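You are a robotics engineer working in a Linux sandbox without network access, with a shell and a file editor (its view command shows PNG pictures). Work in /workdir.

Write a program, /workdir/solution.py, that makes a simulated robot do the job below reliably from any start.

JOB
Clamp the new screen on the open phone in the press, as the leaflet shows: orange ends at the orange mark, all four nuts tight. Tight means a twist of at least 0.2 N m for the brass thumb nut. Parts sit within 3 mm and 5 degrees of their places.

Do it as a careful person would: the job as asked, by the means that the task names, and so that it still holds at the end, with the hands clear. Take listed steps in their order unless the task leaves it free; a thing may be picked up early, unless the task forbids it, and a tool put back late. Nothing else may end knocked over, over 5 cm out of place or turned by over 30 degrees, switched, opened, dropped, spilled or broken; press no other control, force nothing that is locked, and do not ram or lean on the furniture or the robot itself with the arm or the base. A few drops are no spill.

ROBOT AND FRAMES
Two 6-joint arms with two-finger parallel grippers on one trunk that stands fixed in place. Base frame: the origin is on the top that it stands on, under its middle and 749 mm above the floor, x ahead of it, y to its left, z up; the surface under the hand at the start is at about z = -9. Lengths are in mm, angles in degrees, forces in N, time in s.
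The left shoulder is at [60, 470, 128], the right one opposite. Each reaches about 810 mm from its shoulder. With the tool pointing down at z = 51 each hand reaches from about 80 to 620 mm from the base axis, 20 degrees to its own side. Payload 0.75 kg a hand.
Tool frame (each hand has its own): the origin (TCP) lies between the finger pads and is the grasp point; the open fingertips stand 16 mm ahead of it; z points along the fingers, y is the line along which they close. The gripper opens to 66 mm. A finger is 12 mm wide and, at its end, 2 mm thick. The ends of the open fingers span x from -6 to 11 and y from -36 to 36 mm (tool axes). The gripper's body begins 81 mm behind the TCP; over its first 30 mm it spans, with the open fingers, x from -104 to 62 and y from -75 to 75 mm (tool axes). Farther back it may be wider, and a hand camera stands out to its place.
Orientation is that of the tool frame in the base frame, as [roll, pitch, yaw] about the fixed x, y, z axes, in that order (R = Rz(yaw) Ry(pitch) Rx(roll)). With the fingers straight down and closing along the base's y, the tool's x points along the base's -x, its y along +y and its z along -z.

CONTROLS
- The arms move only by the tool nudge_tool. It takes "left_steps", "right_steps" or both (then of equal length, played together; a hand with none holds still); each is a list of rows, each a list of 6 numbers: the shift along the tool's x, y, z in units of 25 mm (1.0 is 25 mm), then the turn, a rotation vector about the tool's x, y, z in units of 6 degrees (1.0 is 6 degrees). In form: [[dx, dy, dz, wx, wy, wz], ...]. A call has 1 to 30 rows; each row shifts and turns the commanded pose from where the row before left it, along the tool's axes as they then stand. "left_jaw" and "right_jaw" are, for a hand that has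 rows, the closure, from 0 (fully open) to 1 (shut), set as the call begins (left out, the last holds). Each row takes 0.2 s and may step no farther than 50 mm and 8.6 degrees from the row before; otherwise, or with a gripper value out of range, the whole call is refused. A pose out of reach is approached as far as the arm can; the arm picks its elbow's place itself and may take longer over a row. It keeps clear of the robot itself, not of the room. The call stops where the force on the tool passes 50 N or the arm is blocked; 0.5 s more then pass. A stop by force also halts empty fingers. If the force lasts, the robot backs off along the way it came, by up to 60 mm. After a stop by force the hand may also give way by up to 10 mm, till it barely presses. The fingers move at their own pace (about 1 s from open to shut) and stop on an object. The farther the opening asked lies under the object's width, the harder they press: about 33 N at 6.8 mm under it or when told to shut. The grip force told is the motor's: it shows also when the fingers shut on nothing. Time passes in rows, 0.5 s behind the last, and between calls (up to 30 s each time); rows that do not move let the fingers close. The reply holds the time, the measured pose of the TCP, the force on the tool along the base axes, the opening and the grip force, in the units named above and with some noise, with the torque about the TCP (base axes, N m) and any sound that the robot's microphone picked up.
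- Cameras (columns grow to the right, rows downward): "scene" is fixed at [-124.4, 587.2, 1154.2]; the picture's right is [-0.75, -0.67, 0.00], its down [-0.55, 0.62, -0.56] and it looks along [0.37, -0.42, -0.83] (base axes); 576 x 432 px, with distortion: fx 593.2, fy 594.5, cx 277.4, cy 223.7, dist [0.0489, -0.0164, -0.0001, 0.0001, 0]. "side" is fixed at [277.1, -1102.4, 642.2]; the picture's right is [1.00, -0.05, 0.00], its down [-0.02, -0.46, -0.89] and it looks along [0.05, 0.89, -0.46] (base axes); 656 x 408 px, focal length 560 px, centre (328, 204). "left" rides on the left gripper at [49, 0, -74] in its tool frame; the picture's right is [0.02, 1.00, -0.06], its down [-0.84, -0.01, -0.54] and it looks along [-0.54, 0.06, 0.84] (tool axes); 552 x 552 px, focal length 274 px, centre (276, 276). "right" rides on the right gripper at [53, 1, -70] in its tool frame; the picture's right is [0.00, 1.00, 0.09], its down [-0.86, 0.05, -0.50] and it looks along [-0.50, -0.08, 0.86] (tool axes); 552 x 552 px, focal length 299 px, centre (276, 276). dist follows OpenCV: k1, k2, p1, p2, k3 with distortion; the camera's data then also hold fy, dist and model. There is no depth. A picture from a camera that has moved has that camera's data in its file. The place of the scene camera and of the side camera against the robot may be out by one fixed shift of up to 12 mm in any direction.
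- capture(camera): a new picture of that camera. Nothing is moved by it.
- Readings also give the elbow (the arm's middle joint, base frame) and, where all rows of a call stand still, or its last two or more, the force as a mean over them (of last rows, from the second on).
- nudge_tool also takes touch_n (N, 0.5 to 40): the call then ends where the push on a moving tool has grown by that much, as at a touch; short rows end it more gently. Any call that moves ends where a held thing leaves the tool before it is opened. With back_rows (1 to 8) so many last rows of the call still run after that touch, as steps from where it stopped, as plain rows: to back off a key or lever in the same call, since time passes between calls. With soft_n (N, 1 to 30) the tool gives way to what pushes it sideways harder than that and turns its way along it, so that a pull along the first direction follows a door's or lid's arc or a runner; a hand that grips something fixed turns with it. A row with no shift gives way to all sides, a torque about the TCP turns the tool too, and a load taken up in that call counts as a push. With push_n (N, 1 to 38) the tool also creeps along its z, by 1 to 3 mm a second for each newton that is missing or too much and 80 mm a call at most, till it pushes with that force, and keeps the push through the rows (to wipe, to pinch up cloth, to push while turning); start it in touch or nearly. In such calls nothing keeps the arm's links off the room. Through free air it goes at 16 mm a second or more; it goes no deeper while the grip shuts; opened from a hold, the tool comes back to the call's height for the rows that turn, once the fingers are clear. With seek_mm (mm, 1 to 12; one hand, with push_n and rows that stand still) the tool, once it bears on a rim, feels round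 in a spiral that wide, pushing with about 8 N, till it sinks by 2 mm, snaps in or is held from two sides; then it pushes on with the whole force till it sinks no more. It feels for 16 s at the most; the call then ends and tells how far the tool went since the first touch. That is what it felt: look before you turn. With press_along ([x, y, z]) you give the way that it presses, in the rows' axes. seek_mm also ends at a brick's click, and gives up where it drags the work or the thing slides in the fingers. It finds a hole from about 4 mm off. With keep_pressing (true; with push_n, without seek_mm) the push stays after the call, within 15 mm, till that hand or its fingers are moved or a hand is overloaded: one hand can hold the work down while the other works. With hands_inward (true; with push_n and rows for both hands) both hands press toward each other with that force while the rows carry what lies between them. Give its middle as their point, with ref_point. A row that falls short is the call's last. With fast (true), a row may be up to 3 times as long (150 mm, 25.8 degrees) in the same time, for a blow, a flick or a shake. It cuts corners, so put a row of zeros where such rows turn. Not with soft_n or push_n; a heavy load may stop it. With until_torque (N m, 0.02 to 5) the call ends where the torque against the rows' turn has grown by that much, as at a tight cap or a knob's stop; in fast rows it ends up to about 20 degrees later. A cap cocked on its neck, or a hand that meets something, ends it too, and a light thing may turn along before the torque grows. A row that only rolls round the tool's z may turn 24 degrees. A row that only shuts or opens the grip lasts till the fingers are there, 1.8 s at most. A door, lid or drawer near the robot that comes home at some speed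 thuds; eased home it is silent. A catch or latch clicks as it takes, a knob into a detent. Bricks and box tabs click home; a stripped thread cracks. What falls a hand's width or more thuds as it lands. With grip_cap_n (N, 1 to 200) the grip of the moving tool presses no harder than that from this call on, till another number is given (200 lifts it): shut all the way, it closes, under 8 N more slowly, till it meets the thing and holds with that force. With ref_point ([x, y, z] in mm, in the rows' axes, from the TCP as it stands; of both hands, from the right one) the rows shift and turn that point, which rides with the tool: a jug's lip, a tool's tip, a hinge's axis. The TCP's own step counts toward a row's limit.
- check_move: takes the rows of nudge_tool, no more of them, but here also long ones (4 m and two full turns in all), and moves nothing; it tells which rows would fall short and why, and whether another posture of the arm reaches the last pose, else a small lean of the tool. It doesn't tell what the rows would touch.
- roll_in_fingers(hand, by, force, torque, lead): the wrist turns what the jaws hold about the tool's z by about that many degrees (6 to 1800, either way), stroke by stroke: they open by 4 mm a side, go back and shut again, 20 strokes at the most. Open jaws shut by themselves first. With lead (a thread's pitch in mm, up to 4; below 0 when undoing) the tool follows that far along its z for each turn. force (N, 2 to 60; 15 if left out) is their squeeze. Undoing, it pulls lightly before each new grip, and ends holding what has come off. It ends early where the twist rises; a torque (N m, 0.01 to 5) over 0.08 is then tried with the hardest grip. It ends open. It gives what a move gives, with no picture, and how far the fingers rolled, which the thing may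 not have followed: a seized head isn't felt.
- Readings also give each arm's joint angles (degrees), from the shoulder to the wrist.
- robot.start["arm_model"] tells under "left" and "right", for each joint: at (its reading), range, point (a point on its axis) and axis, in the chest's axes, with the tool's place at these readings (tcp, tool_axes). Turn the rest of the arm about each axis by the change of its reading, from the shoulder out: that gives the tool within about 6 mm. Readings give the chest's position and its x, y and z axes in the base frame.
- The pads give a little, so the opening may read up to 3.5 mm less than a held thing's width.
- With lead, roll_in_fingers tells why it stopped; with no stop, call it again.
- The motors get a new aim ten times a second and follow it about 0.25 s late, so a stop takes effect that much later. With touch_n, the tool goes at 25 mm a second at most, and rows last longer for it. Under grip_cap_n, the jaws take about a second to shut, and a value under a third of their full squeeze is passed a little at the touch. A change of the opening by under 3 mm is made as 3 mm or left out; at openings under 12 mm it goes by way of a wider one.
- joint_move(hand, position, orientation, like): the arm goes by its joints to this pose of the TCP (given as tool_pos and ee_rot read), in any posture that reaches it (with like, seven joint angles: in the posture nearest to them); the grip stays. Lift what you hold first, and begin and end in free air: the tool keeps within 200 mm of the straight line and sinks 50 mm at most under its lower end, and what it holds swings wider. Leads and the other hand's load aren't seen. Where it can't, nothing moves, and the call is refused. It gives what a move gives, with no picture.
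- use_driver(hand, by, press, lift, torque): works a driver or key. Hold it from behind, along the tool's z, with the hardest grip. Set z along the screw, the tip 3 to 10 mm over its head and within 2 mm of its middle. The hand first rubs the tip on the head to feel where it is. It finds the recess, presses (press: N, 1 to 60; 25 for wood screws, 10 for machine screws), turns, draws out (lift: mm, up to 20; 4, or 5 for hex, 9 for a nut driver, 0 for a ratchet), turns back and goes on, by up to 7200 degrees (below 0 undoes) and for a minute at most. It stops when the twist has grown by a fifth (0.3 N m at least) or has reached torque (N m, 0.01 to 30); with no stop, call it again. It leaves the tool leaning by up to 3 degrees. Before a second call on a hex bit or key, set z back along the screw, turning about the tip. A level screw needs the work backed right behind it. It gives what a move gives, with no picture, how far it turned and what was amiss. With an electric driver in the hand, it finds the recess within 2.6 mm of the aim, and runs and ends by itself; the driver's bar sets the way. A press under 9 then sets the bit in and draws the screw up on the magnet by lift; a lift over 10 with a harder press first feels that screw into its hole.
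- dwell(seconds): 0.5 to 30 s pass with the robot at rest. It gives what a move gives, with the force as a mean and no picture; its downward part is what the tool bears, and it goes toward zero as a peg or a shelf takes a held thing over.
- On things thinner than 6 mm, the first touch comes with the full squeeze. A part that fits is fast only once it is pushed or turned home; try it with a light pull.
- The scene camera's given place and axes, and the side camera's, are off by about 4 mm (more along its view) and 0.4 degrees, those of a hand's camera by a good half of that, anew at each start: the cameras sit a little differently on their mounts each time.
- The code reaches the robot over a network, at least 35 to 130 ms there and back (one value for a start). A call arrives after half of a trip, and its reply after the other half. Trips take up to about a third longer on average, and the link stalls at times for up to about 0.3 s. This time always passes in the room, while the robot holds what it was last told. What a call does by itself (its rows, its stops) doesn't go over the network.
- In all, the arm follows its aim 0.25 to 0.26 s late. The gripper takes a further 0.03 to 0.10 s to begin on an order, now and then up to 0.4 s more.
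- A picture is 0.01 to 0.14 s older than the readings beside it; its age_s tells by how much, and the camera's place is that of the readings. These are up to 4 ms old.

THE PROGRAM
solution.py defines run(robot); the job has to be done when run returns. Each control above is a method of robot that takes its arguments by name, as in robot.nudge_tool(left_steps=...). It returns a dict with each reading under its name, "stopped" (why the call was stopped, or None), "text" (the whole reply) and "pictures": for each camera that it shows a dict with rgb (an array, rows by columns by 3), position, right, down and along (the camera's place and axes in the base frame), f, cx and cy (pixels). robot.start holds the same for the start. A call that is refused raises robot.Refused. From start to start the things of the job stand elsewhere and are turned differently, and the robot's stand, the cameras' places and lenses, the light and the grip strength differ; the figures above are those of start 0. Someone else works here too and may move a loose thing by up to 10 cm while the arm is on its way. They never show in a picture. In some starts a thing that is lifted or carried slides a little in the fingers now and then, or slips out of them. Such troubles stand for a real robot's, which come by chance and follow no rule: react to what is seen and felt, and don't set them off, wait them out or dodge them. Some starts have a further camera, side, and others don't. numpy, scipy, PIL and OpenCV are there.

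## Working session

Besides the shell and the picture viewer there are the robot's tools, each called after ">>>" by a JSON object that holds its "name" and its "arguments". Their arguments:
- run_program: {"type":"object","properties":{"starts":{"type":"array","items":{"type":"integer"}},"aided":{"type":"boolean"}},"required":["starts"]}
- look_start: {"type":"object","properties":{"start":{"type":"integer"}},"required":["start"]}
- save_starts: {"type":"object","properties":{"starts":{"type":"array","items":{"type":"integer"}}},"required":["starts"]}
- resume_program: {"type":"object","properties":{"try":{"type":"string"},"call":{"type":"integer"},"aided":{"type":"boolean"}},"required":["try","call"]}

Start 0 reads:
time_s: 0.0
left_tool_pos: [340.2, 243.3, 204.2]
left_ee_rot: [179.3, -0.8, 179.8]
left_wrist_force: [0.4, -0.5, -0.2]
left_torque: [0.01, 0.04, 0.01]
left_gripper_width: 66.0
left_grasp_force: 0.0
left_joint angles: [39.0, 1.0, 0.0, 93.4, 0.0, 86.7, 38.8]
left_elbow: [111.2, 428.9, 427.1]
right_tool_pos: [349.0, -33.2, 200.7]
right_ee_rot: [-178.9, -0.8, -179.5]
right_wrist_force: [1.2, 1.0, -0.1]
right_torque: [0.0, -0.01, -0.01]
right_gripper_width: 66.0
right_grasp_force: 0.0
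right_joint angles: [56.5, 40.8, 0.0, 32.9, 0.1, 107.8, 55.9]
right_elbow: [193.0, -269.0, 316.1]
chest position: [-0.1, -0.1, 128.2]
chest axes: [[1.0, -0.0005, 0.0], [0.0005, 1.0, 0.0], [0.0, 0.0, 1.0]]
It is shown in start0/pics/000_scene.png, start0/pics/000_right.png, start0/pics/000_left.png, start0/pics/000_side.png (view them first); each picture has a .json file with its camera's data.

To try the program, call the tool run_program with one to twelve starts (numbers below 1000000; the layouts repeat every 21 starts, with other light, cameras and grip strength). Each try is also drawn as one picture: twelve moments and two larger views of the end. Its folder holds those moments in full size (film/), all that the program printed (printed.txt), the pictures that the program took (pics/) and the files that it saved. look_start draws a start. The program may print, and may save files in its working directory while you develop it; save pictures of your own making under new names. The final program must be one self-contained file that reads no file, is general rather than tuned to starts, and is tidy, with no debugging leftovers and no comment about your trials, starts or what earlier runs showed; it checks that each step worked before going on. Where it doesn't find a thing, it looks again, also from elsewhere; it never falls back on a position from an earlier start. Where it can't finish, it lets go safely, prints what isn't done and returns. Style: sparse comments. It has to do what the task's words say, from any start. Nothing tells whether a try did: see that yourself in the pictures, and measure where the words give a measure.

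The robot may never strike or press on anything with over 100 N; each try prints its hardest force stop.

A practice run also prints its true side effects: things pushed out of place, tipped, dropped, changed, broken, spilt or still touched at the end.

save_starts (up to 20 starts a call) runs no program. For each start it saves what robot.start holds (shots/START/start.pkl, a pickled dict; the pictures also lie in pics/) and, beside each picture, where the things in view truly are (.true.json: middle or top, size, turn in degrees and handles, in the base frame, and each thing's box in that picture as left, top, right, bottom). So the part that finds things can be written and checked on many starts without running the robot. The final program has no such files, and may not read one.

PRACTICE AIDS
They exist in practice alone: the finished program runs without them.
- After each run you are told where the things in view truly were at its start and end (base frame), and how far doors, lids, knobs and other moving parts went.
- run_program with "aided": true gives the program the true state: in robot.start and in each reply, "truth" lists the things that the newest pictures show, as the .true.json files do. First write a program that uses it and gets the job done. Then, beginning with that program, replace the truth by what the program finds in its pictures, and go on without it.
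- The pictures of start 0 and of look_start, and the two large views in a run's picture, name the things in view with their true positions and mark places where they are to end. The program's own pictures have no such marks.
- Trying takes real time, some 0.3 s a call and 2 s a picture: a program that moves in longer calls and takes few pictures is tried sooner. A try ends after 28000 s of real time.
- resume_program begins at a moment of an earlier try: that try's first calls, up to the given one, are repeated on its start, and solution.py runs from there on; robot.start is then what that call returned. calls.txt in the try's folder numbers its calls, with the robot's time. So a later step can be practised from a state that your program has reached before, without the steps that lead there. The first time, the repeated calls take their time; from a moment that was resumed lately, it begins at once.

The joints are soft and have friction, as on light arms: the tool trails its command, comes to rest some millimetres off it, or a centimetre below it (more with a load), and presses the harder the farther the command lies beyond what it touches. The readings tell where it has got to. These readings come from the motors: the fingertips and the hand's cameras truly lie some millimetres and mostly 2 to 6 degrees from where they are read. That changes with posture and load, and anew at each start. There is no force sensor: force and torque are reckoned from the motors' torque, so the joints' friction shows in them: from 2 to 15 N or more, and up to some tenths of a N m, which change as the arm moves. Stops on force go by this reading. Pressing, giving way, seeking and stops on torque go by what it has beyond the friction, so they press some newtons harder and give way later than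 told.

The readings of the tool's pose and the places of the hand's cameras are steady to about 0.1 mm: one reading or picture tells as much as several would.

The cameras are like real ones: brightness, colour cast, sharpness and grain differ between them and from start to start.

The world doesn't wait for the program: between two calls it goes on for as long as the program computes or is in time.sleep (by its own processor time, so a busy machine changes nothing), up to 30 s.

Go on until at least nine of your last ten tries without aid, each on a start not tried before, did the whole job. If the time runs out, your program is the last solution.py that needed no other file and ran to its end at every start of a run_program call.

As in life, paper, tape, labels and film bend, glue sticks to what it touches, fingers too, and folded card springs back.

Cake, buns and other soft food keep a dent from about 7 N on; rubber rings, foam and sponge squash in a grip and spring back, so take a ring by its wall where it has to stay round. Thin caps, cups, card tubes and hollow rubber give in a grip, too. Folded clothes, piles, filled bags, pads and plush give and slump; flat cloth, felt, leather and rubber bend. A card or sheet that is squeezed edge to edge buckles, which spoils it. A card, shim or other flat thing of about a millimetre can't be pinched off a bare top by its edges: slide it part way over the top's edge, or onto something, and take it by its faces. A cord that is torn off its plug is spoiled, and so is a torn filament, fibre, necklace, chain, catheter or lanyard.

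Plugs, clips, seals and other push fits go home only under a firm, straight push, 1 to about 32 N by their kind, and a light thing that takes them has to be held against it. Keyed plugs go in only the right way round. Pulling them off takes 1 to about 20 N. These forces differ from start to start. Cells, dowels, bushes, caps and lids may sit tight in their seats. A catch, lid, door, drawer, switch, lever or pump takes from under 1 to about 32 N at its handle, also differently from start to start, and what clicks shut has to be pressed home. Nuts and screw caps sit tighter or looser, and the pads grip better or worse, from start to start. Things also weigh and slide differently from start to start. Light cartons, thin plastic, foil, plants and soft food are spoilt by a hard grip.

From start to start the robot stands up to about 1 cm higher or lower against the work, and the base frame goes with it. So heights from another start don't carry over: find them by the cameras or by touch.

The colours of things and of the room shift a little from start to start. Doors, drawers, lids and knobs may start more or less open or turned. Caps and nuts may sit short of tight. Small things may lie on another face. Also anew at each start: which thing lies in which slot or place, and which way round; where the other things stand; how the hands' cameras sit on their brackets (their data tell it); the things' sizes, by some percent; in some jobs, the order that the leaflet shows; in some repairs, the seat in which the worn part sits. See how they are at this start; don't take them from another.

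```bash
cd /workdir; ls -laR . | head -50; cat start0/pics/*.json; nproc; free -g
```

```text
.:
total 16
drwxr-xr-x  4 agent agent 4096 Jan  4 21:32 .
drwxr-xr-x 22 root  root  4096 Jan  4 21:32 ..
drwxr-xr-x  2 agent agent 4096 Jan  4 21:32 pics
drwxr-xr-x  3 agent agent 4096 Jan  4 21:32 start0

./pics:
total 8
drwxr-xr-x 2 agent agent 4096 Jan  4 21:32 .
drwxr-xr-x 4 agent agent 4096 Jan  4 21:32 ..

./start0:
total 12
drwxr-xr-x 3 agent agent 4096 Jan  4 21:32 .
drwxr-xr-x 4 agent agent 4096 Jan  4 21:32 ..
drwxr-xr-x 2 agent agent 4096 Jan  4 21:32 pics

./start0/pics:
total 1804
drwxr-xr-x 2 agent agent   4096 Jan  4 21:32 .
drwxr-xr-x 3 agent agent   4096 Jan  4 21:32 ..
-rw-r--r-- 1 agent agent    195 Jan  1  1970 000_left.json
-rw-r--r-- 1 agent agent 465252 Jan  1  1970 000_left.png
-rw-r--r-- 1 agent agent    196 Jan  1  1970 000_right.json
-rw-r--r-- 1 agent agent 488509 Jan  1  1970 000_right.png
-rw-r--r-- 1 agent agent    276 Jan  1  1970 000_scene.json
-rw-r--r-- 1 agent agent 422433 Jan  1  1970 000_scene.png
-rw-r--r-- 1 agent agent    195 Jan  1  1970 000_side.json
-rw-r--r-- 1 agent agent 437254 Jan  1  1970 000_side.png
{"position": [292.8, 241.9, 280.5], "right": [-0.0187, 0.9975, 0.0683], "down": [0.8515, -0.0199, 0.5241], "along": [0.5241, 0.068, -0.8489], "f": 273.5, "cx": 276.0, "cy": 276.0, "age_s": 0.037}{"position": [296.5, -31.3, 273.2], "right": [-0.0101, 0.994, -0.1083], "down": [0.8711, 0.0618, 0.4872], "along": [0.4909, -0.0894, -0.8666], "f": 299.2, "cx": 276.0, "cy": 276.0, "age_s": 0.035}{"position": [-124.4, 587.2, 1154.2], "right": [-0.7459, -0.666, 0.0], "down": [-0.5526, 0.6189, -0.5582], "along": [0.3718, -0.4164, -0.8297], "f": 593.2, "cx": 277.4, "cy": 223.7, "fy": 594.5, "dist": [0.0489, -0.0164, -0.0001, 0.0001, 0], "model":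 "radial", "age_s": 0.032}{"position": [277.1, -1102.4, 642.2], "right": [0.9986, -0.0534, 0.0], "down": [-0.0246, -0.46, -0.8876], "along": [0.0474, 0.8863, -0.4606], "f": 560.5, "cx": 328.0, "cy": 204.0, "age_s": 0.017}2
               total        used        free      shared  buff/cache   available
Mem:               3           0           3           0           0           3
Swap:              0           0           0
```

View /workdir/start0/pics/000_scene.png

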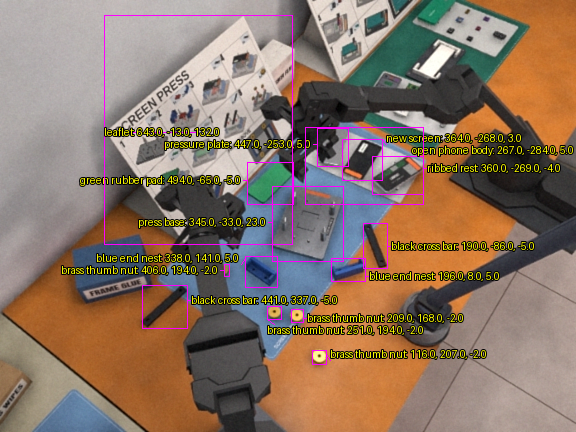

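View /workdir/start0/pics/000_right.png

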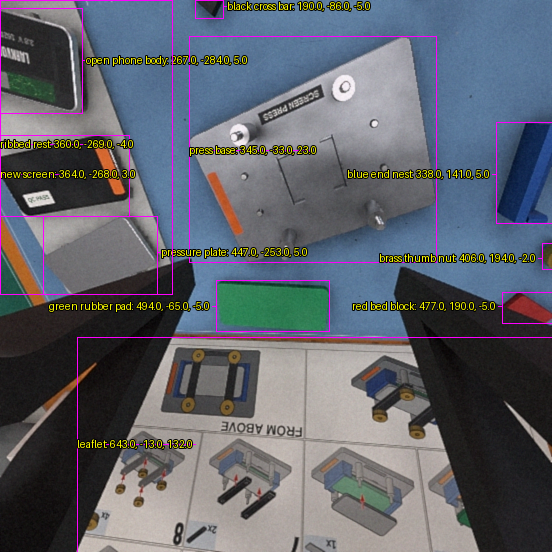

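View /workdir/start0/pics/000_left.png

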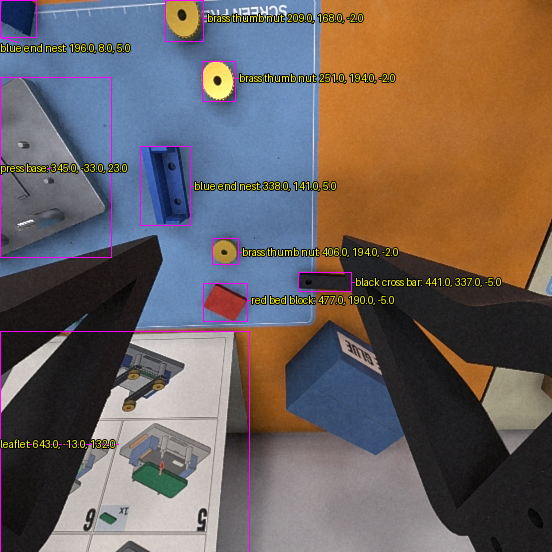

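View /workdir/start0/pics/000_side.png

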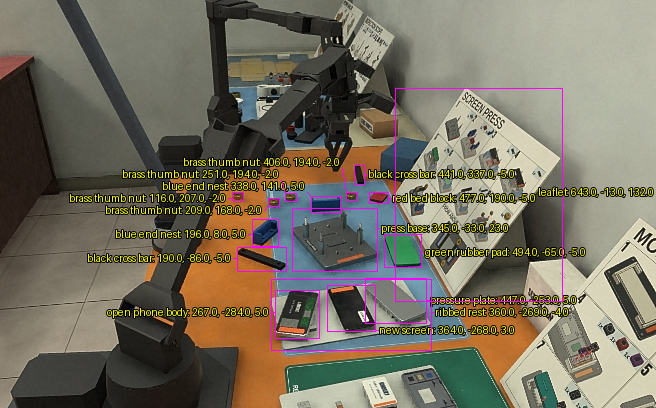

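>>> {"name": "save_starts", "arguments": {"starts": [0,1,2,3,4,5,6,7,8,9,10,11,12,13,14,15,16,17,18,19]}}

```text
shots/0: start.pkl, pics/000_scene.true.json, pics/000_right.true.json, pics/000_left.true.json, pics/000_side.true.json
shots/1: start.pkl, pics/000_scene.true.json, pics/000_right.true.json, pics/000_left.true.json, pics/000_side.true.json
shots/2: start.pkl, pics/000_scene.true.json, pics/000_right.true.json, pics/000_left.true.json, pics/000_side.true.json
shots/3: start.pkl, pics/000_scene.true.json, pics/000_right.true.json, pics/000_left.true.json, pics/000_side.true.json
shots/4: start.pkl, pics/000_scene.true.json, pics/000_right.true.json, pics/000_left.true.json, pics/000_side.true.json
shots/5: start.pkl, pics/000_scene.true.json, pics/000_right.true.json, pics/000_left.true.json, pics/000_side.true.json
shots/6: start.pkl, pics/000_scene.true.json, pics/000_right.true.json, pics/000_left.true.json, pics/000_side.true.json
shots/7: start.pkl, pics/000_scene.true.json, pics/000_right.true.json, pics/000_left.true.json, pics/000_side.true.json
shots/8: start.pkl, pics/000_scene.true.json, pics/000_right.true.json, pics/000_left.true.json, pics/000_side.true.json
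shots/9: start.pkl, pics/000_scene.true.json, pics/000_right.true.json, pics/000_left.true.json, pics/000_side.true.json
shots/10: start.pkl, pics/000_scene.true.json, pics/000_right.true.json, pics/000_left.true.json, pics/000_side.true.json
shots/11: start.pkl, pics/000_scene.true.json, pics/000_right.true.json, pics/000_left.true.json, pics/000_side.true.json
shots/12: start.pkl, pics/000_scene.true.json, pics/000_right.true.json, pics/000_left.true.json, pics/000_side.true.json
shots/13: start.pkl, pics/000_scene.true.json, pics/000_right.true.json, pics/000_left.true.json, pics/000_side.true.json
shots/14: start.pkl, pics/000_scene.true.json, pics/000_right.true.json, pics/000_left.true.json, pics/000_side.true.json
shots/15: start.pkl, pics/000_scene.true.json, pics/000_right.true.json, pics/000_left.true.json, pics/000_side.true.json
shots/16: start.pkl, pics/000_scene.true.json, pics/000_right.true.json, pics/000_left.true.json, pics/000_side.true.json
shots/17: start.pkl, pics/000_scene.true.json, pics/000_right.true.json, pics/000_left.true.json, pics/000_side.true.json
shots/18: start.pkl, pics/000_scene.true.json, pics/000_right.true.json, pics/000_left.true.json, pics/000_side.true.json
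shots/19: start.pkl, pics/000_scene.true.json, pics/000_right.true.json, pics/000_left.true.json, pics/000_side.true.json
```

```bash
cd /workdir; ls shots shots/0 shots/0/pics; cat shots/0/pics/*scene.true.json; python3 -c "
import pickle
d=pickle.load(open('shots/0/start.pkl','rb'))
for k,v in d.items():
    if k!='pictures': print(k,v)
"; python3 -V; pip list 2>/dev/null
```

```text
shots:
0
1
10
11
12
13
14
15
16
17
18
19
2
3
4
5
6
7
8
9

shots/0:
pics
start.pkl

shots/0/pics:
000_left.json
000_left.png
000_left.true.json
000_right.json
000_right.png
000_right.true.json
000_scene.json
000_scene.png
000_scene.true.json
000_side.json
000_side.png
000_side.true.json
{"time_s": 0.0, "things": [{"name": "press base", "centre": [345.0, -33.0, 23.0], "size": [180.0, 124.0, 63.0], "yaw": -67.0, "tilt": 0, "foot_top_z": [-9.0, 54.0], "box": [272, 186, 343, 261]}, {"name": "blue end nest", "centre": [196.0, 8.0, 5.0], "size": [25.0, 70.0, 29.0], "yaw": 150.0, "tilt": 0, "foot_top_z": [-9.0, 20.0], "box": [331, 258, 365, 281]}, {"name": "blue end nest", "centre": [338.0, 141.0, 5.0], "size": [25.0, 70.0, 29.0], "yaw": -86.0, "tilt": 0, "foot_top_z": [-9.0, 20.0], "box": [245, 256, 277, 287]}, {"name": "red bed block", "centre": [477.0, 190.0, -5.0], "size": [44.0, 36.0, 8.0], "yaw": -119.0, "tilt": 0, "foot_top_z": [-9.0, -1.0]}, {"name": "open phone body", "centre": [267.0, -284.0, 5.0], "size": [124.0, 58.0, 7.0], "yaw": -102.0, "tilt": 0, "foot_top_z": [2.0, 9.0], "box": [372, 156, 423, 194]}, {"name": "new screen", "centre": [364.0, -268.0, 3.0], "size": [124.0, 58.0, 3.0], "yaw": 102.0, "tilt": 0, "foot_top_z": [2.0, 4.0], "box": [342, 139, 382, 180]}, {"name": "green rubber pad", "centre": [494.0, -65.0, -5.0], "size": [123.0, 57.0, 8.0], "yaw": -88.0, "tilt": 0, "foot_top_z":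 [-9.0, -1.0], "box": [247, 162, 293, 204]}, {"name": "pressure plate", "centre": [447.0, -253.0, 5.0], "size": [123.0, 57.0, 6.0], "yaw": -63.0, "tilt": 0, "foot_top_z": [2.0, 8.0], "box": [317, 128, 348, 166]}, {"name": "black cross bar", "centre": [190.0, -86.0, -5.0], "size": [18.0, 116.0, 9.0], "yaw": -125.0, "tilt": 0, "foot_top_z": [-9.0, 0.0], "box": [363, 223, 387, 268]}, {"name": "black cross bar", "centre": [441.0, 337.0, -5.0], "size": [18.0, 116.0, 9.0], "yaw": 180.0, "tilt": 0, "foot_top_z": [-9.0, 0.0], "box": [142, 285, 187, 328]}, {"name": "brass thumb nut", "centre": [209.0, 168.0, -2.0], "size": [27.0, 27.0, 14.0], "yaw": 140.0, "tilt": 0, "foot_top_z": [-9.0, 5.0], "box": [291, 309, 303, 322]}, {"name": "brass thumb nut", "centre": [116.0, 207.0, -2.0], "size": [27.0, 27.0, 14.0], "yaw": 150.0, "tilt": 0, "foot_top_z": [-9.0, 5.0], "box": [312, 350, 326, 364]}, {"name": "brass thumb nut", "centre": [251.0, 194.0, -2.0], "size": [27.0, 27.0, 14.0], "yaw": -6.0, "tilt": 0, "foot_top_z": [-9.0, 5.0], "box": [267, 306, 281, 319]}, {"name": "brass thumb nut", "centre": [406.0, 194.0, -2.0], "size": [27.0, 27.0, 14.0], "yaw": -175.0, "tilt": 0, "foot_top_z": [-9.0, 5.0], "box": [224, 264, 229, 276]}, {"name": "leaflet", "centre": [643.0, -13.0, 132.0], "size": [447.0, 205.0, 283.0], "yaw": -85.0, "tilt": 0, "foot_top_z": [-9.0, 274.0], "box": [104, 15, 292, 244]}, {"name": "ribbed rest", "centre": [360.0, -269.0, -4.0], "size": [146.0, 266.0, 11.0], "yaw": -79.0, "tilt": 0, "foot_top_z": [-9.0, 2.0], "box": [305, 127, 423, 204]}]}stopped None
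text time_s: 0.0
left_tool_pos: [340.2, 243.3, 204.2]
left_ee_rot: [179.3, -0.8, 179.8]
left_wrist_force: [0.4, -0.5, -0.2]
left_torque: [0.01, 0.04, 0.01]
left_gripper_width: 66.0
left_grasp_force: 0.0
left_joint angles: [39.0, 1.0, 0.0, 93.4, 0.0, 86.7, 38.8]
left_elbow: [111.2, 428.9, 427.1]
right_tool_pos: [349.0, -33.2, 200.7]
right_ee_rot: [-178.9, -0.8, -179.5]
right_wrist_force: [1.2, 1.0, -0.1]
right_torque: [0.0, -0.01, -0.01]
right_gripper_width: 66.0
right_grasp_force: 0.0
right_joint angles: [56.5, 40.8, 0.0, 32.9, 0.1, 107.8, 55.9]
right_elbow: [193.0, -269.0, 316.1]
chest position: [-0.1, -0.1, 128.2]
chest axes: [[1.0, -0.0005, 0.0], [0.0005, 1.0, 0.0], [0.0, 0.0, 1.0]]
time_s 0.0
left_tool_pos [340.2, 243.3, 204.2]
left_ee_rot [179.3, -0.8, 179.8]
left_wrist_force [0.4, -0.5, -0.2]
left_torque [0.01, 0.04, 0.01]
left_gripper_width 66.0
left_grasp_force 0.0
left_joint angles [39.0, 1.0, 0.0, 93.4, 0.0, 86.7, 38.8]
left_elbow [111.2, 428.9, 427.1]
right_tool_pos [349.0, -33.2, 200.7]
right_ee_rot [-178.9, -0.8, -179.5]
right_wrist_force [1.2, 1.0, -0.1]
right_torque [0.0, -0.01, -0.01]
right_gripper_width 66.0
right_grasp_force 0.0
right_joint angles [56.5, 40.8, 0.0, 32.9, 0.1, 107.8, 55.9]
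right_elbow [193.0, -269.0, 316.1]
chest position [-0.1, -0.1, 128.2]
chest axes [[1.0, -0.0005, 0.0], [0.0005, 1.0, 0.0], [0.0, 0.0, 1.0]]
arm_model {'left': {'at': [39.01, 1.04, 0.0, 93.36, -0.01, 86.7, 38.78], 'range': [[-175.0, 175.0], [-104.0, 70.0], [0.0, 0.0], [2.0, 178.0], [-175.0, 175.0], [-105.0, 126.0], [-175.0, 175.0]], 'point': [[60.0, 470.0, -48.0], [60.0, 470.0, 0.0], [60.0, 470.0, 0.0], [110.5, 429.1, 298.9], [265.5, 303.6, 283.5], [342.9, 240.8, 275.9], [341.4, 242.1, 171.1]], 'axis': [[0.0, 0.0, -1.0], [0.6294, 0.7771, 0.0], [0.0, 0.0, 0.0], [0.6294, 0.7771, 0.0], [-0.7748, 0.6275, 0.0768], [0.6294, 0.7771, 0.0001], [0.015, -0.0123, 0.9998]], 'slides': [False, False, False, False, False, False, False], 'tcp': [340.0, 243.3, 76.1], 'tool_axes': [[-0.9999, 0.0031, 0.0142], [0.0032, 0.9999, 0.0122], [-0.0142, 0.0123, -0.9998]]}, 'right': {'at': [56.48, 40.81, 0.0, 32.87, 0.11, 107.75, 55.88], 'range': [[-175.0, 175.0], [-104.0, 70.0], [0.0, 0.0], [2.0, 178.0], [-175.0, 175.0], [-105.0, 126.0], [-175.0, 175.0]], 'point': [[60.0, -470.0, -48.0], [60.0, -470.0, 0.0], [60.0, -470.0, 0.0], [193.2, -269.0, 188.2], [299.2, -108.9, 244.4], [352.2, -28.9, 272.4], [350.5, -31.0, 167.7]], 'axis': [[0.0, 0.0, 1.0], [-0.8337, 0.5522, 0.0], [0.0, 0.0, 0.0], [-0.8337, 0.5522, 0.0], [0.53, 0.8001, 0.2809], [-0.834, 0.5518, 0.0018], [-0.0154, -0.02, -0.9997]], 'slides': [False, False, False, False, False, False, False], 'tcp': [349.2, -32.9, 72.8], 'tool_axes': [[-0.9998, -0.01, 0.0148], [-0.0103, 0.9998, -0.0198], [-0.0146, -0.02, -0.9997]]}}
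Python 3.13.15
```

```bash
cd /workdir; python3 -c "
import numpy, scipy, cv2, PIL
print(numpy.__version__, scipy.__version__, cv2.__version__, PIL.__version__)
"; python3 -c "
import pkgutil
print(sorted(m.name for m in pkgutil.iter_modules() if 'site-packages' in str(m.module_finder)))"; which gcc g++ cc clang; lscpu | head -30
cat > show_truth.py <<'E'
import json,sys,pickle
for s in range(20):
    d=pickle.load(open(f'shots/{s}/start.pkl','rb'))
    th={}
    for c in d['pictures']:
        for t in json.load(open(f'shots/{s}/pics/000_{c}.true.json'))['things']:
            th[(t['name'],tuple(t['centre']))]=t
    print('== start',s,list(d['pictures']),[ (p['rgb'].shape[:2],round(p['f'])) for p in d['pictures'].values()], d['left_tool_pos'],d['right_tool_pos'])
    for k in sorted(th):
        t=th[k]; print('  ',t['name'].ljust(18),t['centre'],t['size'],t['yaw'],t['tilt'],t['foot_top_z'],{a:b for a,b in t.items() if a not in('name','centre','size','yaw','tilt','foot_top_z','box')} or '')
E
python3 show_truth.py | head -110
```

```text
2.3.5 1.16.1 4.12.0 12.3.0
['OpenGL', 'PIL', 'absl', 'etils', 'fsspec', 'glfw', 'importlib_resources', 'mujoco', 'numpy', 'scipy', 'typing_extensions', 'zipp']
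== start 0 ['scene', 'right', 'left', 'side'] [((432, 576), 593), ((552, 552), 299), ((552, 552), 274), ((408, 656), 560)] [340.2, 243.3, 204.2] [349.0, -33.2, 200.7]
   black cross bar    [190.0, -86.0, -5.0] [18.0, 116.0, 9.0] -125.0 0 [-9.0, 0.0] 
   black cross bar    [441.0, 337.0, -5.0] [18.0, 116.0, 9.0] 180.0 0 [-9.0, 0.0] 
   blue end nest      [196.0, 8.0, 5.0] [25.0, 70.0, 29.0] 150.0 0 [-9.0, 20.0] 
   blue end nest      [338.0, 141.0, 5.0] [25.0, 70.0, 29.0] -86.0 0 [-9.0, 20.0] 
   brass thumb nut    [116.0, 207.0, -2.0] [27.0, 27.0, 14.0] 150.0 0 [-9.0, 5.0] 
   brass thumb nut    [209.0, 168.0, -2.0] [27.0, 27.0, 14.0] 140.0 0 [-9.0, 5.0] 
   brass thumb nut    [251.0, 194.0, -2.0] [27.0, 27.0, 14.0] -6.0 0 [-9.0, 5.0] 
   brass thumb nut    [406.0, 194.0, -2.0] [27.0, 27.0, 14.0] -175.0 0 [-9.0, 5.0] 
   green rubber pad   [494.0, -65.0, -5.0] [123.0, 57.0, 8.0] -88.0 0 [-9.0, -1.0] 
   leaflet            [643.0, -13.0, 132.0] [447.0, 205.0, 283.0] -85.0 0 [-9.0, 274.0] 
   new screen         [364.0, -268.0, 3.0] [124.0, 58.0, 3.0] 102.0 0 [2.0, 4.0] 
   open phone body    [267.0, -284.0, 5.0] [124.0, 58.0, 7.0] -102.0 0 [2.0, 9.0] 
   press base         [345.0, -33.0, 23.0] [180.0, 124.0, 63.0] -67.0 0 [-9.0, 54.0] 
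   pressure plate     [447.0, -253.0, 5.0] [123.0, 57.0, 6.0] -63.0 0 [2.0, 8.0] 
   red bed block      [477.0, 190.0, -5.0] [44.0, 36.0, 8.0] -119.0 0 [-9.0, -1.0] 
   ribbed rest        [360.0, -269.0, -4.0] [146.0, 266.0, 11.0] -79.0 0 [-9.0, 2.0] 
== start 1 ['scene', 'right', 'left', 'side'] [((432, 576), 506), ((552, 552), 249), ((552, 552), 289), ((408, 656), 560)] [292.5, 424.6, 324.8] [394.4, -468.8, 201.9]
   black cross bar    [252.0, 252.0, -2.0] [17.0, 113.0, 9.0] -70.0 0 [-6.0, 3.0] 
   black cross bar    [266.0, 438.0, -2.0] [17.0, 113.0, 9.0] 32.0 0 [-6.0, 3.0] 
   blue end nest      [28.0, 316.0, 8.0] [24.0, 68.0, 28.0] -161.0 0 [-6.0, 22.0] 
   blue end nest      [183.0, -7.0, 8.0] [24.0, 68.0, 28.0] -144.0 0 [-6.0, 22.0] 
   brass thumb nut    [89.0, 340.0, 1.0] [26.0, 26.0, 14.0] 159.0 0 [-6.0, 8.0] 
   brass thumb nut    [175.0, 377.0, 1.0] [26.0, 26.0, 14.0] -23.0 0 [-6.0, 8.0] 
   brass thumb nut    [205.0, 290.0, 1.0] [26.0, 26.0, 14.0] 82.0 0 [-6.0, 8.0] 
   brass thumb nut    [358.0, 288.0, 1.0] [26.0, 26.0, 14.0] 173.0 0 [-6.0, 8.0] 
   brown link board   [326.0, -439.0, 5.0] [82.0, 9.0, 3.0] -67.0 0 [4.0, 7.0] 
   green main board   [401.0, -454.0, 7.0] [30.0, 51.0, 4.0] -67.0 0 [5.0, 9.0] 
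   green rubber pad   [417.0, 55.0, -2.0] [119.0, 55.0, 8.0] -73.0 0 [-6.0, 2.0] 
   new screen         [342.0, -173.0, 7.0] [120.0, 56.0, 3.0] 106.0 0 [6.0, 8.0] 
   open phone body    [259.0, -181.0, 9.0] [120.0, 56.0, 7.0] -90.0 0 [6.0, 12.0] 
   press base         [293.0, 77.0, 25.0] [175.0, 120.0, 61.0] 93.0 0 [-6.0, 55.0] 
   pressure plate     [441.0, -162.0, 9.0] [120.0, 56.0, 6.0] 115.0 0 [6.0, 11.0] 
   red bed block      [122.0, 88.0, -2.0] [43.0, 35.0, 8.0] -69.0 0 [-6.0, 2.0] 
== start 2 ['scene', 'right', 'left', 'side'] [((432, 576), 576), ((552, 552), 287), ((552, 552), 255), ((408, 656), 560)] [358.2, 216.0, 211.7] [346.7, -52.4, 209.9]
   black cross bar    [225.0, 306.0, 1.0] [19.0, 124.0, 10.0] 176.0 0 [-4.0, 6.0] 
   black cross bar    [312.0, 171.0, 1.0] [19.0, 124.0, 10.0] 77.0 0 [-4.0, 6.0] 
   blue end nest      [135.0, 58.0, 12.0] [27.0, 75.0, 31.0] -101.0 0 [-4.0, 27.0] 
   blue end nest      [429.0, 95.0, 12.0] [27.0, 75.0, 31.0] -42.0 0 [-4.0, 27.0] 
   brass thumb nut    [83.0, 165.0, 4.0] [29.0, 29.0, 15.0] 9.0 0 [-4.0, 11.0] 
   brass thumb nut    [136.0, 126.0, 4.0] [29.0, 29.0, 15.0] 137.0 0 [-4.0, 11.0] 
   brass thumb nut    [164.0, 178.0, 4.0] [29.0, 29.0, 15.0] 24.0 0 [-4.0, 11.0] 
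   brass thumb nut    [334.0, 230.0, 4.0] [29.0, 29.0, 15.0] 131.0 0 [-4.0, 11.0] 
   green rubber pad   [429.0, -25.0, 1.0] [132.0, 61.0, 9.0] -86.0 0 [-4.0, 5.0] 
   leaflet            [588.0, -30.0, 135.0] [439.0, 201.0, 277.0] -91.0 0 [-4.0, 274.0] 
   new screen         [309.0, -224.0, 9.0] [133.0, 62.0, 3.0] 70.0 0 [8.0, 10.0] 
   open phone body    [395.0, -260.0, 11.0] [133.0, 62.0, 7.0] -97.0 0 [8.0, 15.0] 
   press base         [293.0, -19.0, 30.0] [193.0, 133.0, 68.0] -97.0 0 [-4.0, 64.0] 
   pressure plate     [223.0, -199.0, 11.0] [132.0, 61.0, 6.0] 73.0 0 [8.0, 14.0] 
   red bed block      [167.0, -40.0, 1.0] [47.0, 39.0, 9.0] 106.0 0 [-4.0, 5.0] 
   ribbed rest        [308.0, -227.0, 2.0] [147.0, 259.0, 11.0] -105.0 0 [-4.0, 8.0] 
== start 3 ['scene', 'right', 'left', 'side'] [((432, 576), 593), ((552, 552), 239), ((552, 552), 274), ((408, 656), 483)] [331.7, 443.4, 298.4] [286.8, -5.2, 205.1]
   black cross bar    [218.0, -27.0, 0.0] [17.0, 112.0, 9.0] -8.0 0 [-4.0, 4.0] 
   black cross bar    [234.0, 399.0, 0.0] [17.0, 112.0, 9.0] 6.0 0 [-4.0, 4.0] 
   blue end nest      [356.0, 302.0, 10.0] [24.0, 68.0, 28.0] -7.0 0 [-4.0, 24.0] 
   blue end nest      [653.0, 293.0, 10.0] [24.0, 68.0, 28.0] -77.0 0 [-4.0, 24.0] 
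   brass thumb nut    [199.0, 210.0, 2.0] [26.0, 26.0, 14.0] -67.0 0 [-4.0, 9.0] 
   brass thumb nut    [251.0, 200.0, 2.0] [26.0, 26.0, 14.0] -85.0 0 [-4.0, 9.0] 
   brass thumb nut    [293.0, 267.0, 2.0] [26.0, 26.0, 14.0] 82.0 0 [-4.0, 9.0] 
   brass thumb nut    [452.0, 278.0, 2.0] [26.0, 26.0, 14.0] -136.0 0 [-4.0, 9.0] 
   green rubber pad   [483.0, 20.0, -1.0] [119.0, 55.0, 8.0] -91.0 0 [-4.0, 3.0] 
   leaflet            [639.0, 25.0, 132.0] [432.0, 198.0, 273.0] -90.0 0 [-4.0, 268.0] 
   new screen         [359.0, -204.0, 8.0] [120.0, 56.0, 3.0] -92.0 0 [7.0, 9.0] 
   open phone body    [272.0, -231.0, 10.0] [120.0, 56.0, 7.0] 100.0 0 [7.0, 14.0] 
   press base         [343.0, 36.0, 26.0] [174.0, 120.0, 61.0] -88.0 0 [-4.0, 57.0] 
   pressure plate     [441.0, -184.0, 10.0] [119.0, 56.0, 6.0] 88.0 0 [7.0, 13.0] 
   red bed block      [444.0, 340.0, -1.0] [43.0, 35.0, 8.0] 157.0 0 [-4.0, 3.0] 
   ribbed rest        [357.0, -207.0, 1.0] [155.0, 257.0, 11.0] -76.0 0 [-4.0, 7.0] 
== start 4 ['scene', 'right', 'left', 'side'] [((432, 576), 566), ((552, 552), 298), ((552, 552), 266), ((408, 656), 560)] [296.0, 296.1, 277.5] [346.3, -52.7, 208.3]
   black cross bar    [397.0, -28.0, 2.0] [17.0, 109.0, 8.0] -164.0 0 [-2.0, 6.0] 
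   black cross bar    [552.0, 322.0, 2.0] [17.0, 109.0, 8.0] 122.0 0 [-2.0, 6.0] 
   blue end nest      [388.0, 412.0, 11.0] [23.0, 66.0, 27.0] 5.0 0 [-2.0, 25.0] 
   blue end nest      [492.0, 246.0, 11.0] [23.0, 66.0, 27.0] -73.0 0 [-2.0, 25.0] 
   brass thumb nut    [209.0, 219.0, 4.0] [25.0, 25.0, 13.0] 27.0 0 [-2.0, 11.0] 
   brass thumb nut    [280.0, 163.0, 4.0] [25.0, 25.0, 13.0] -68.0 0 [-2.0, 11.0] 
   brass thumb nut    [308.0, 331.0, 4.0] [25.0, 25.0, 13.0] -17.0 0 [-2.0, 11.0] 
   brass thumb nut    [355.0, 303.0, 4.0] [25.0, 25.0, 13.0] 160.0 0 [-2.0, 11.0] 
   green rubber pad   [488.0, 6.0, 1.0] [116.0, 54.0, 8.0] -97.0 0 [-2.0, 5.0] 
   leaflet            [630.0, -18.0, 123.0] [397.0, 182.0, 251.0] -96.0 0 [-2.0, 248.0] 
   new screen         [348.0, -212.0, 9.0] [116.0, 54.0, 2.0] 82.0 0 [8.0, 10.0] 
   open phone body    [443.0, -220.0, 11.0] [116.0, 54.0, 7.0] -64.0 0 [8.0, 15.0] 
   press base         [244.0, 12.0, 27.0] [169.0, 116.0, 59.0] -77.0 0 [-2.0, 57.0] 
   pressure plate     [256.0, -210.0, 11.0] [116.0, 54.0, 6.0] -75.0 0 [8.0, 14.0] 
   red bed block      [343.0, 130.0, 1.0] [41.0, 34.0, 8.0] 38.0 0 [-2.0, 5.0] 
   ribbed rest        [350.0, -213.0, 3.0] [146.0, 275.0, 10.0] -91.0 0 [-2.0, 8.0] 
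== start 5 ['scene', 'right', 'left', 'side'] [((432, 576), 593), ((552, 552), 245), ((552, 552), 268), ((408, 656), 486)] [333.0, 453.9, 247.7] [394.4, -470.4, 201.9]
   black cross bar    [162.0, 182.0, -5.0] [19.0, 119.0, 9.0] 19.0 0 [-9.0, 0.0] 
   black cross bar    [314.0, 454.0, -5.0] [19.0, 119.0, 9.0] 16.0 0 [-9.0, 0.0] 
   blue end nest      [276.0, 169.0, 6.0] [26.0, 72.0, 30.0] -60.0 0 [-9.0, 21.0] 
   blue end nest      [431.0, 215.0, 6.0] [26.0, 72.0, 30.0] 56.0 0 [-9.0, 21.0] 
   brass thumb nut    [81.0, 298.0, -2.0] [28.0, 28.0, 14.0] -80.0 0 [-9.0, 5.0] 
   brass thumb nut    [151.0, 318.0, -2.0] [28.0, 28.0, 14.0] -52.0 0 [-9.0, 5.0] 
   brass thumb nut    [267.0, 232.0, -2.0] [28.0, 28.0, 14.0] -111.0 0 [-9.0, 5.0] 
   brass thumb nut    [303.0, 278.0, -2.0] [28.0, 28.0, 14.0] 74.0 0 [-9.0, 5.0] 
   brown link board   [343.0, -453.0, 2.0] [82.0, 9.0, 3.0] -70.0 0 [1.0, 4.0] 
   green main board   [424.0, -475.0, 4.0] [30.0, 51.0, 4.0] -70.0 0 [2.0, 6.0] 
   green rubber pad   [468.0, -3.0, -5.0] [127.0, 59.0, 8.0] -68.0 0 [-9.0, -1.0] 
   new screen         [389.0, -196.0, 4.0] [128.0, 60.0, 3.0] -77.0 0 [3.0, 5.0] 
   open phone body    [316.0, -234.0, 6.0] [128.0, 60.0, 7.0] 103.0 0 [3.0, 10.0] 
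   press base         [235.0, 20.0, 23.0] [185.0, 128.0, 65.0] 13.0 0 [-9.0, 56.0] 
   pressure plate     [474.0, -164.0, 6.0] [127.0, 59.0, 6.0] -65.0 0 [3.0, 9.0] 
   red bed block      [468.0, 352.0, -5.0] [45.0, 37.0, 8.0] 97.0 0 [-9.0, -1.0] 
== start 6 ['scene', 'right', 'left', 'side'] [((432, 576), 587), ((552, 552), 276), ((552, 552), 247), ((408, 656), 560)] [328.6, 259.5, 240.1] [279.3, -65.3, 247.7]
   black cross bar    [141.0, -8.0, -5.0] [18.0, 117.0, 9.0] -152.0 0 [-10.0, -1.0] 
   black cross bar    [348.0, 104.0, -5.0] [18.0, 117.0, 9.0] 112.0 0 [-10.0, -1.0] 
   blue end nest      [62.0, 233.0, 5.0] [25.0, 71.0, 29.0] 19.0 0 [-10.0, 20.0] 
   blue end nest      [388.0, 216.0, 5.0] [25.0, 71.0, 29.0] -162.0 0 [-10.0, 20.0] 
   brass thumb nut    [206.0, 248.0, -3.0] [27.0, 27.0, 14.0] 112.0 0 [-10.0, 4.0] 
   brass thumb nut    [225.0, 137.0, -3.0] [27.0, 27.0, 14.0] -47.0 0 [-10.0, 4.0] 
   brass thumb nut    [285.0, 301.0, -3.0] [27.0, 27.0, 14.0] -90.0 0 [-10.0, 4.0] which: no gcc in (/usr/local/sbin:/usr/local/bin:/usr/sbin:/usr/bin:/sbin:/bin)
which: no g++ in (/usr/local/sbin:/usr/local/bin:/usr/sbin:/usr/bin:/sbin:/bin)
which: no cc in (/usr/local/sbin:/usr/local/bin:/usr/sbin:/usr/bin:/sbin:/bin)
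which: no clang in (/usr/local/sbin:/usr/local/bin:/usr/sbin:/usr/bin:/sbin:/bin)
bash: lscpu: command not found
Traceback (most recent call last):
  File "/workdir/show_truth.py", line 10, in <module>
    t=th[k]; print('  ',t['name'].ljust(18),t['centre'],t['size'],t['yaw'],t['tilt'],t['foot_top_z'],{a:b for a,b in t.items() if a not in('name','centre','size','yaw','tilt','foot_top_z','box')} or '')
             ~~~~~^^^^^^^^^^^^^^^^^^^^^^^^^^^^^^^^^^^^^^^^^^^^^^^^^^^^^^^^^^^^^^^^^^^^^^^^^^^^^^^^^^^^^^^^^^^^^^^^^^^^^^^^^^^^^^^^^^^^^^^^^^^^^^^^^^^^^^^^^^^^^^^^^^^^^^^^^^^^^^^^^^^^^^^^^^^^^^^^^^^^^^^^
BrokenPipeError: [Errno 32] Broken pipe
```

```bash
cd /workdir; mkdir -p v; python3 -c "
import cv2,numpy as np
ims=[cv2.resize(cv2.imread(f'shots/{s}/pics/000_scene.png'),(576,432)) for s in range(9)]
cv2.imwrite('v/a.png',np.vstack([np.hstack(ims[i*3:i*3+3]) for i in range(3)]))
im=cv2.imread('shots/0/pics/000_right.png')
cv2.imwrite('v/b.png',cv2.resize(im[::-1,::-1],None,fx=2.5,fy=2.5,interpolation=cv2.INTER_CUBIC))
"
```

```text
(no output)
```

View /workdir/v/a.png

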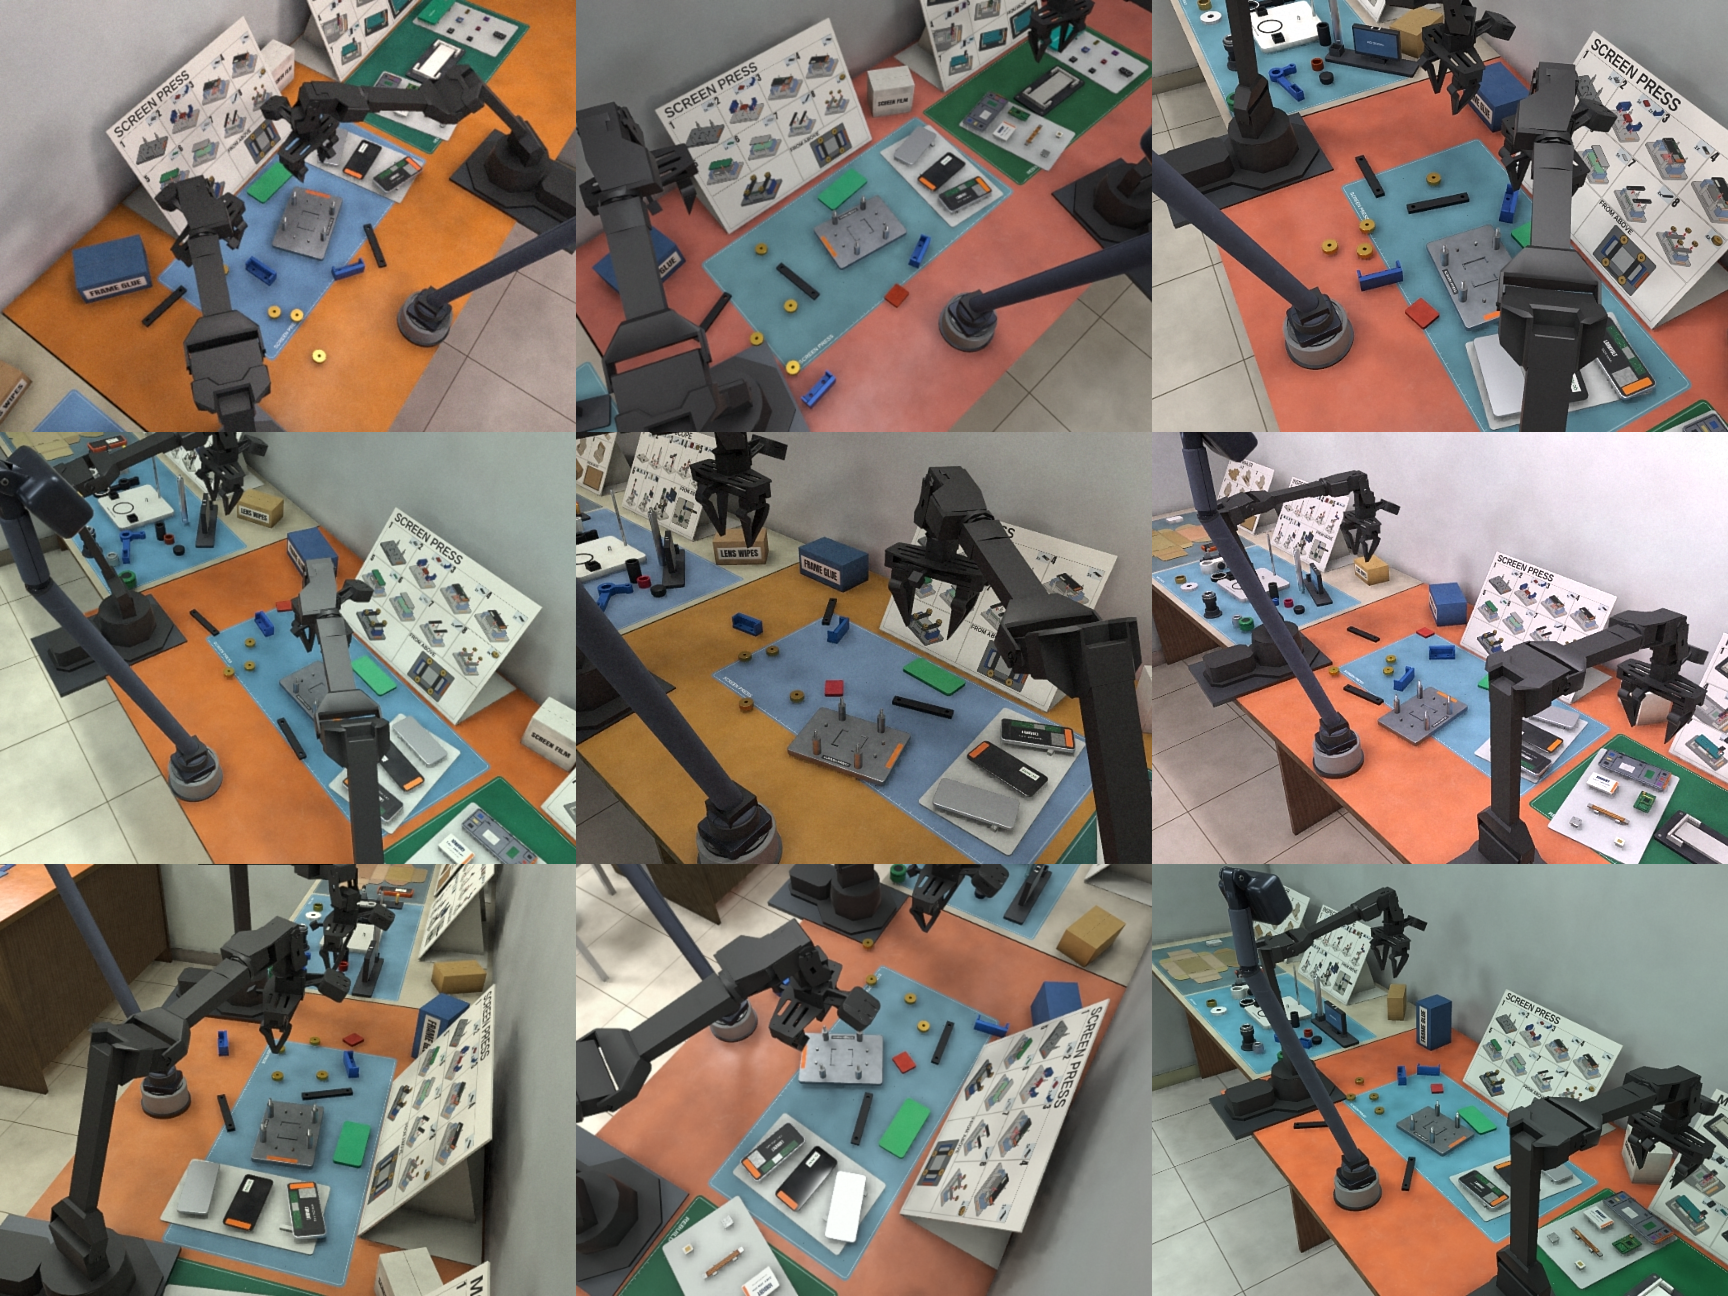

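View /workdir/v/b.png

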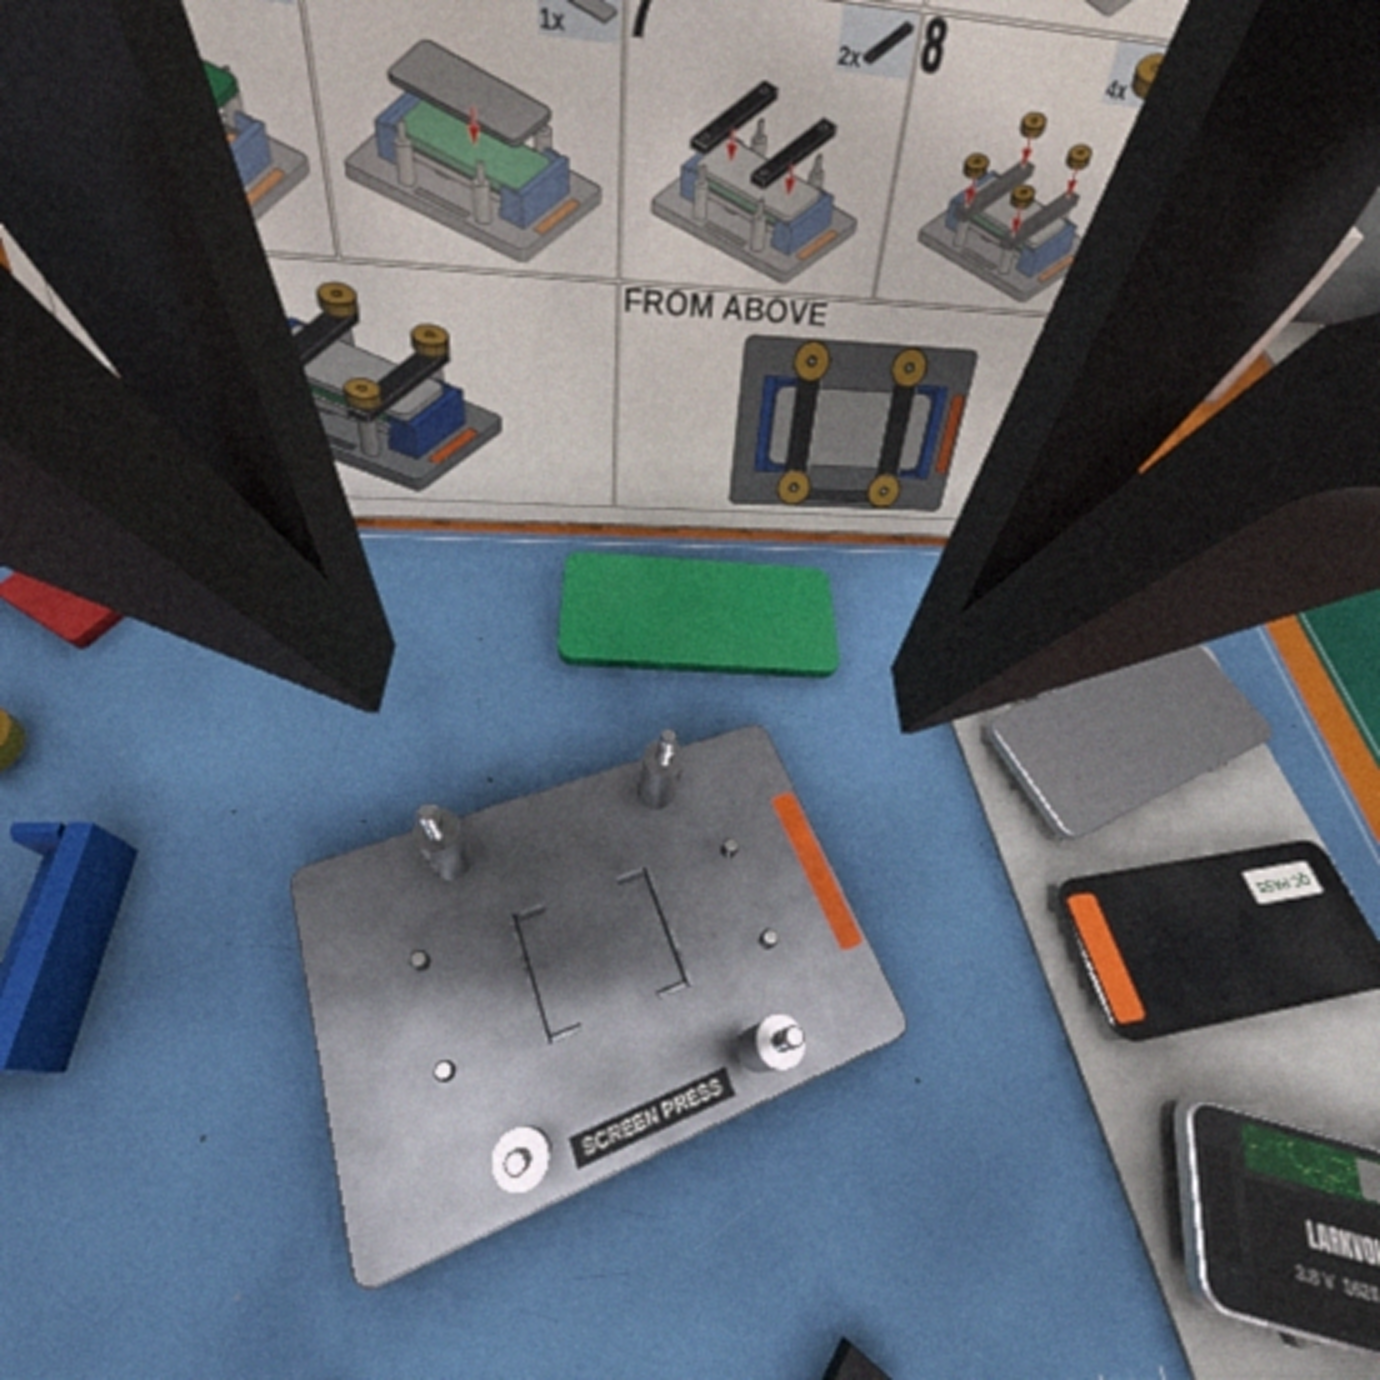

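>>> {"name": "save_starts", "arguments": {"starts": [20,21,22,23,24,25,26,27,28,29,30,31,32,33,34,35,36,37,38,39]}}

```text
shots/20: start.pkl, pics/000_scene.true.json, pics/000_right.true.json, pics/000_left.true.json, pics/000_side.true.json
shots/21: start.pkl, pics/000_scene.true.json, pics/000_right.true.json, pics/000_left.true.json, pics/000_side.true.json
shots/22: start.pkl, pics/000_scene.true.json, pics/000_right.true.json, pics/000_left.true.json, pics/000_side.true.json
shots/23: start.pkl, pics/000_scene.true.json, pics/000_right.true.json, pics/000_left.true.json, pics/000_side.true.json
shots/24: start.pkl, pics/000_scene.true.json, pics/000_right.true.json, pics/000_left.true.json, pics/000_side.true.json
shots/25: start.pkl, pics/000_scene.true.json, pics/000_right.true.json, pics/000_left.true.json, pics/000_side.true.json
shots/26: start.pkl, pics/000_scene.true.json, pics/000_right.true.json, pics/000_left.true.json, pics/000_side.true.json
shots/27: start.pkl, pics/000_scene.true.json, pics/000_right.true.json, pics/000_left.true.json, pics/000_side.true.json
shots/28: start.pkl, pics/000_scene.true.json, pics/000_right.true.json, pics/000_left.true.json, pics/000_side.true.json
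shots/29: start.pkl, pics/000_scene.true.json, pics/000_right.true.json, pics/000_left.true.json, pics/000_side.true.json
shots/30: start.pkl, pics/000_scene.true.json, pics/000_right.true.json, pics/000_left.true.json, pics/000_side.true.json
shots/31: start.pkl, pics/000_scene.true.json, pics/000_right.true.json, pics/000_left.true.json, pics/000_side.true.json
shots/32: start.pkl, pics/000_scene.true.json, pics/000_right.true.json, pics/000_left.true.json, pics/000_side.true.json
shots/33: start.pkl, pics/000_scene.true.json, pics/000_right.true.json, pics/000_left.true.json, pics/000_side.true.json
shots/34: start.pkl, pics/000_scene.true.json, pics/000_right.true.json, pics/000_left.true.json, pics/000_side.true.json
shots/35: start.pkl, pics/000_scene.true.json, pics/000_right.true.json, pics/000_left.true.json, pics/000_side.true.json
shots/36: start.pkl, pics/000_scene.true.json, pics/000_right.true.json, pics/000_left.true.json, pics/000_side.true.json
shots/37: start.pkl, pics/000_scene.true.json, pics/000_right.true.json, pics/000_left.true.json, pics/000_side.true.json
shots/38: start.pkl, pics/000_scene.true.json, pics/000_right.true.json, pics/000_left.true.json, pics/000_side.true.json
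shots/39: start.pkl, pics/000_scene.true.json, pics/000_right.true.json, pics/000_left.true.json, pics/000_side.true.json
```

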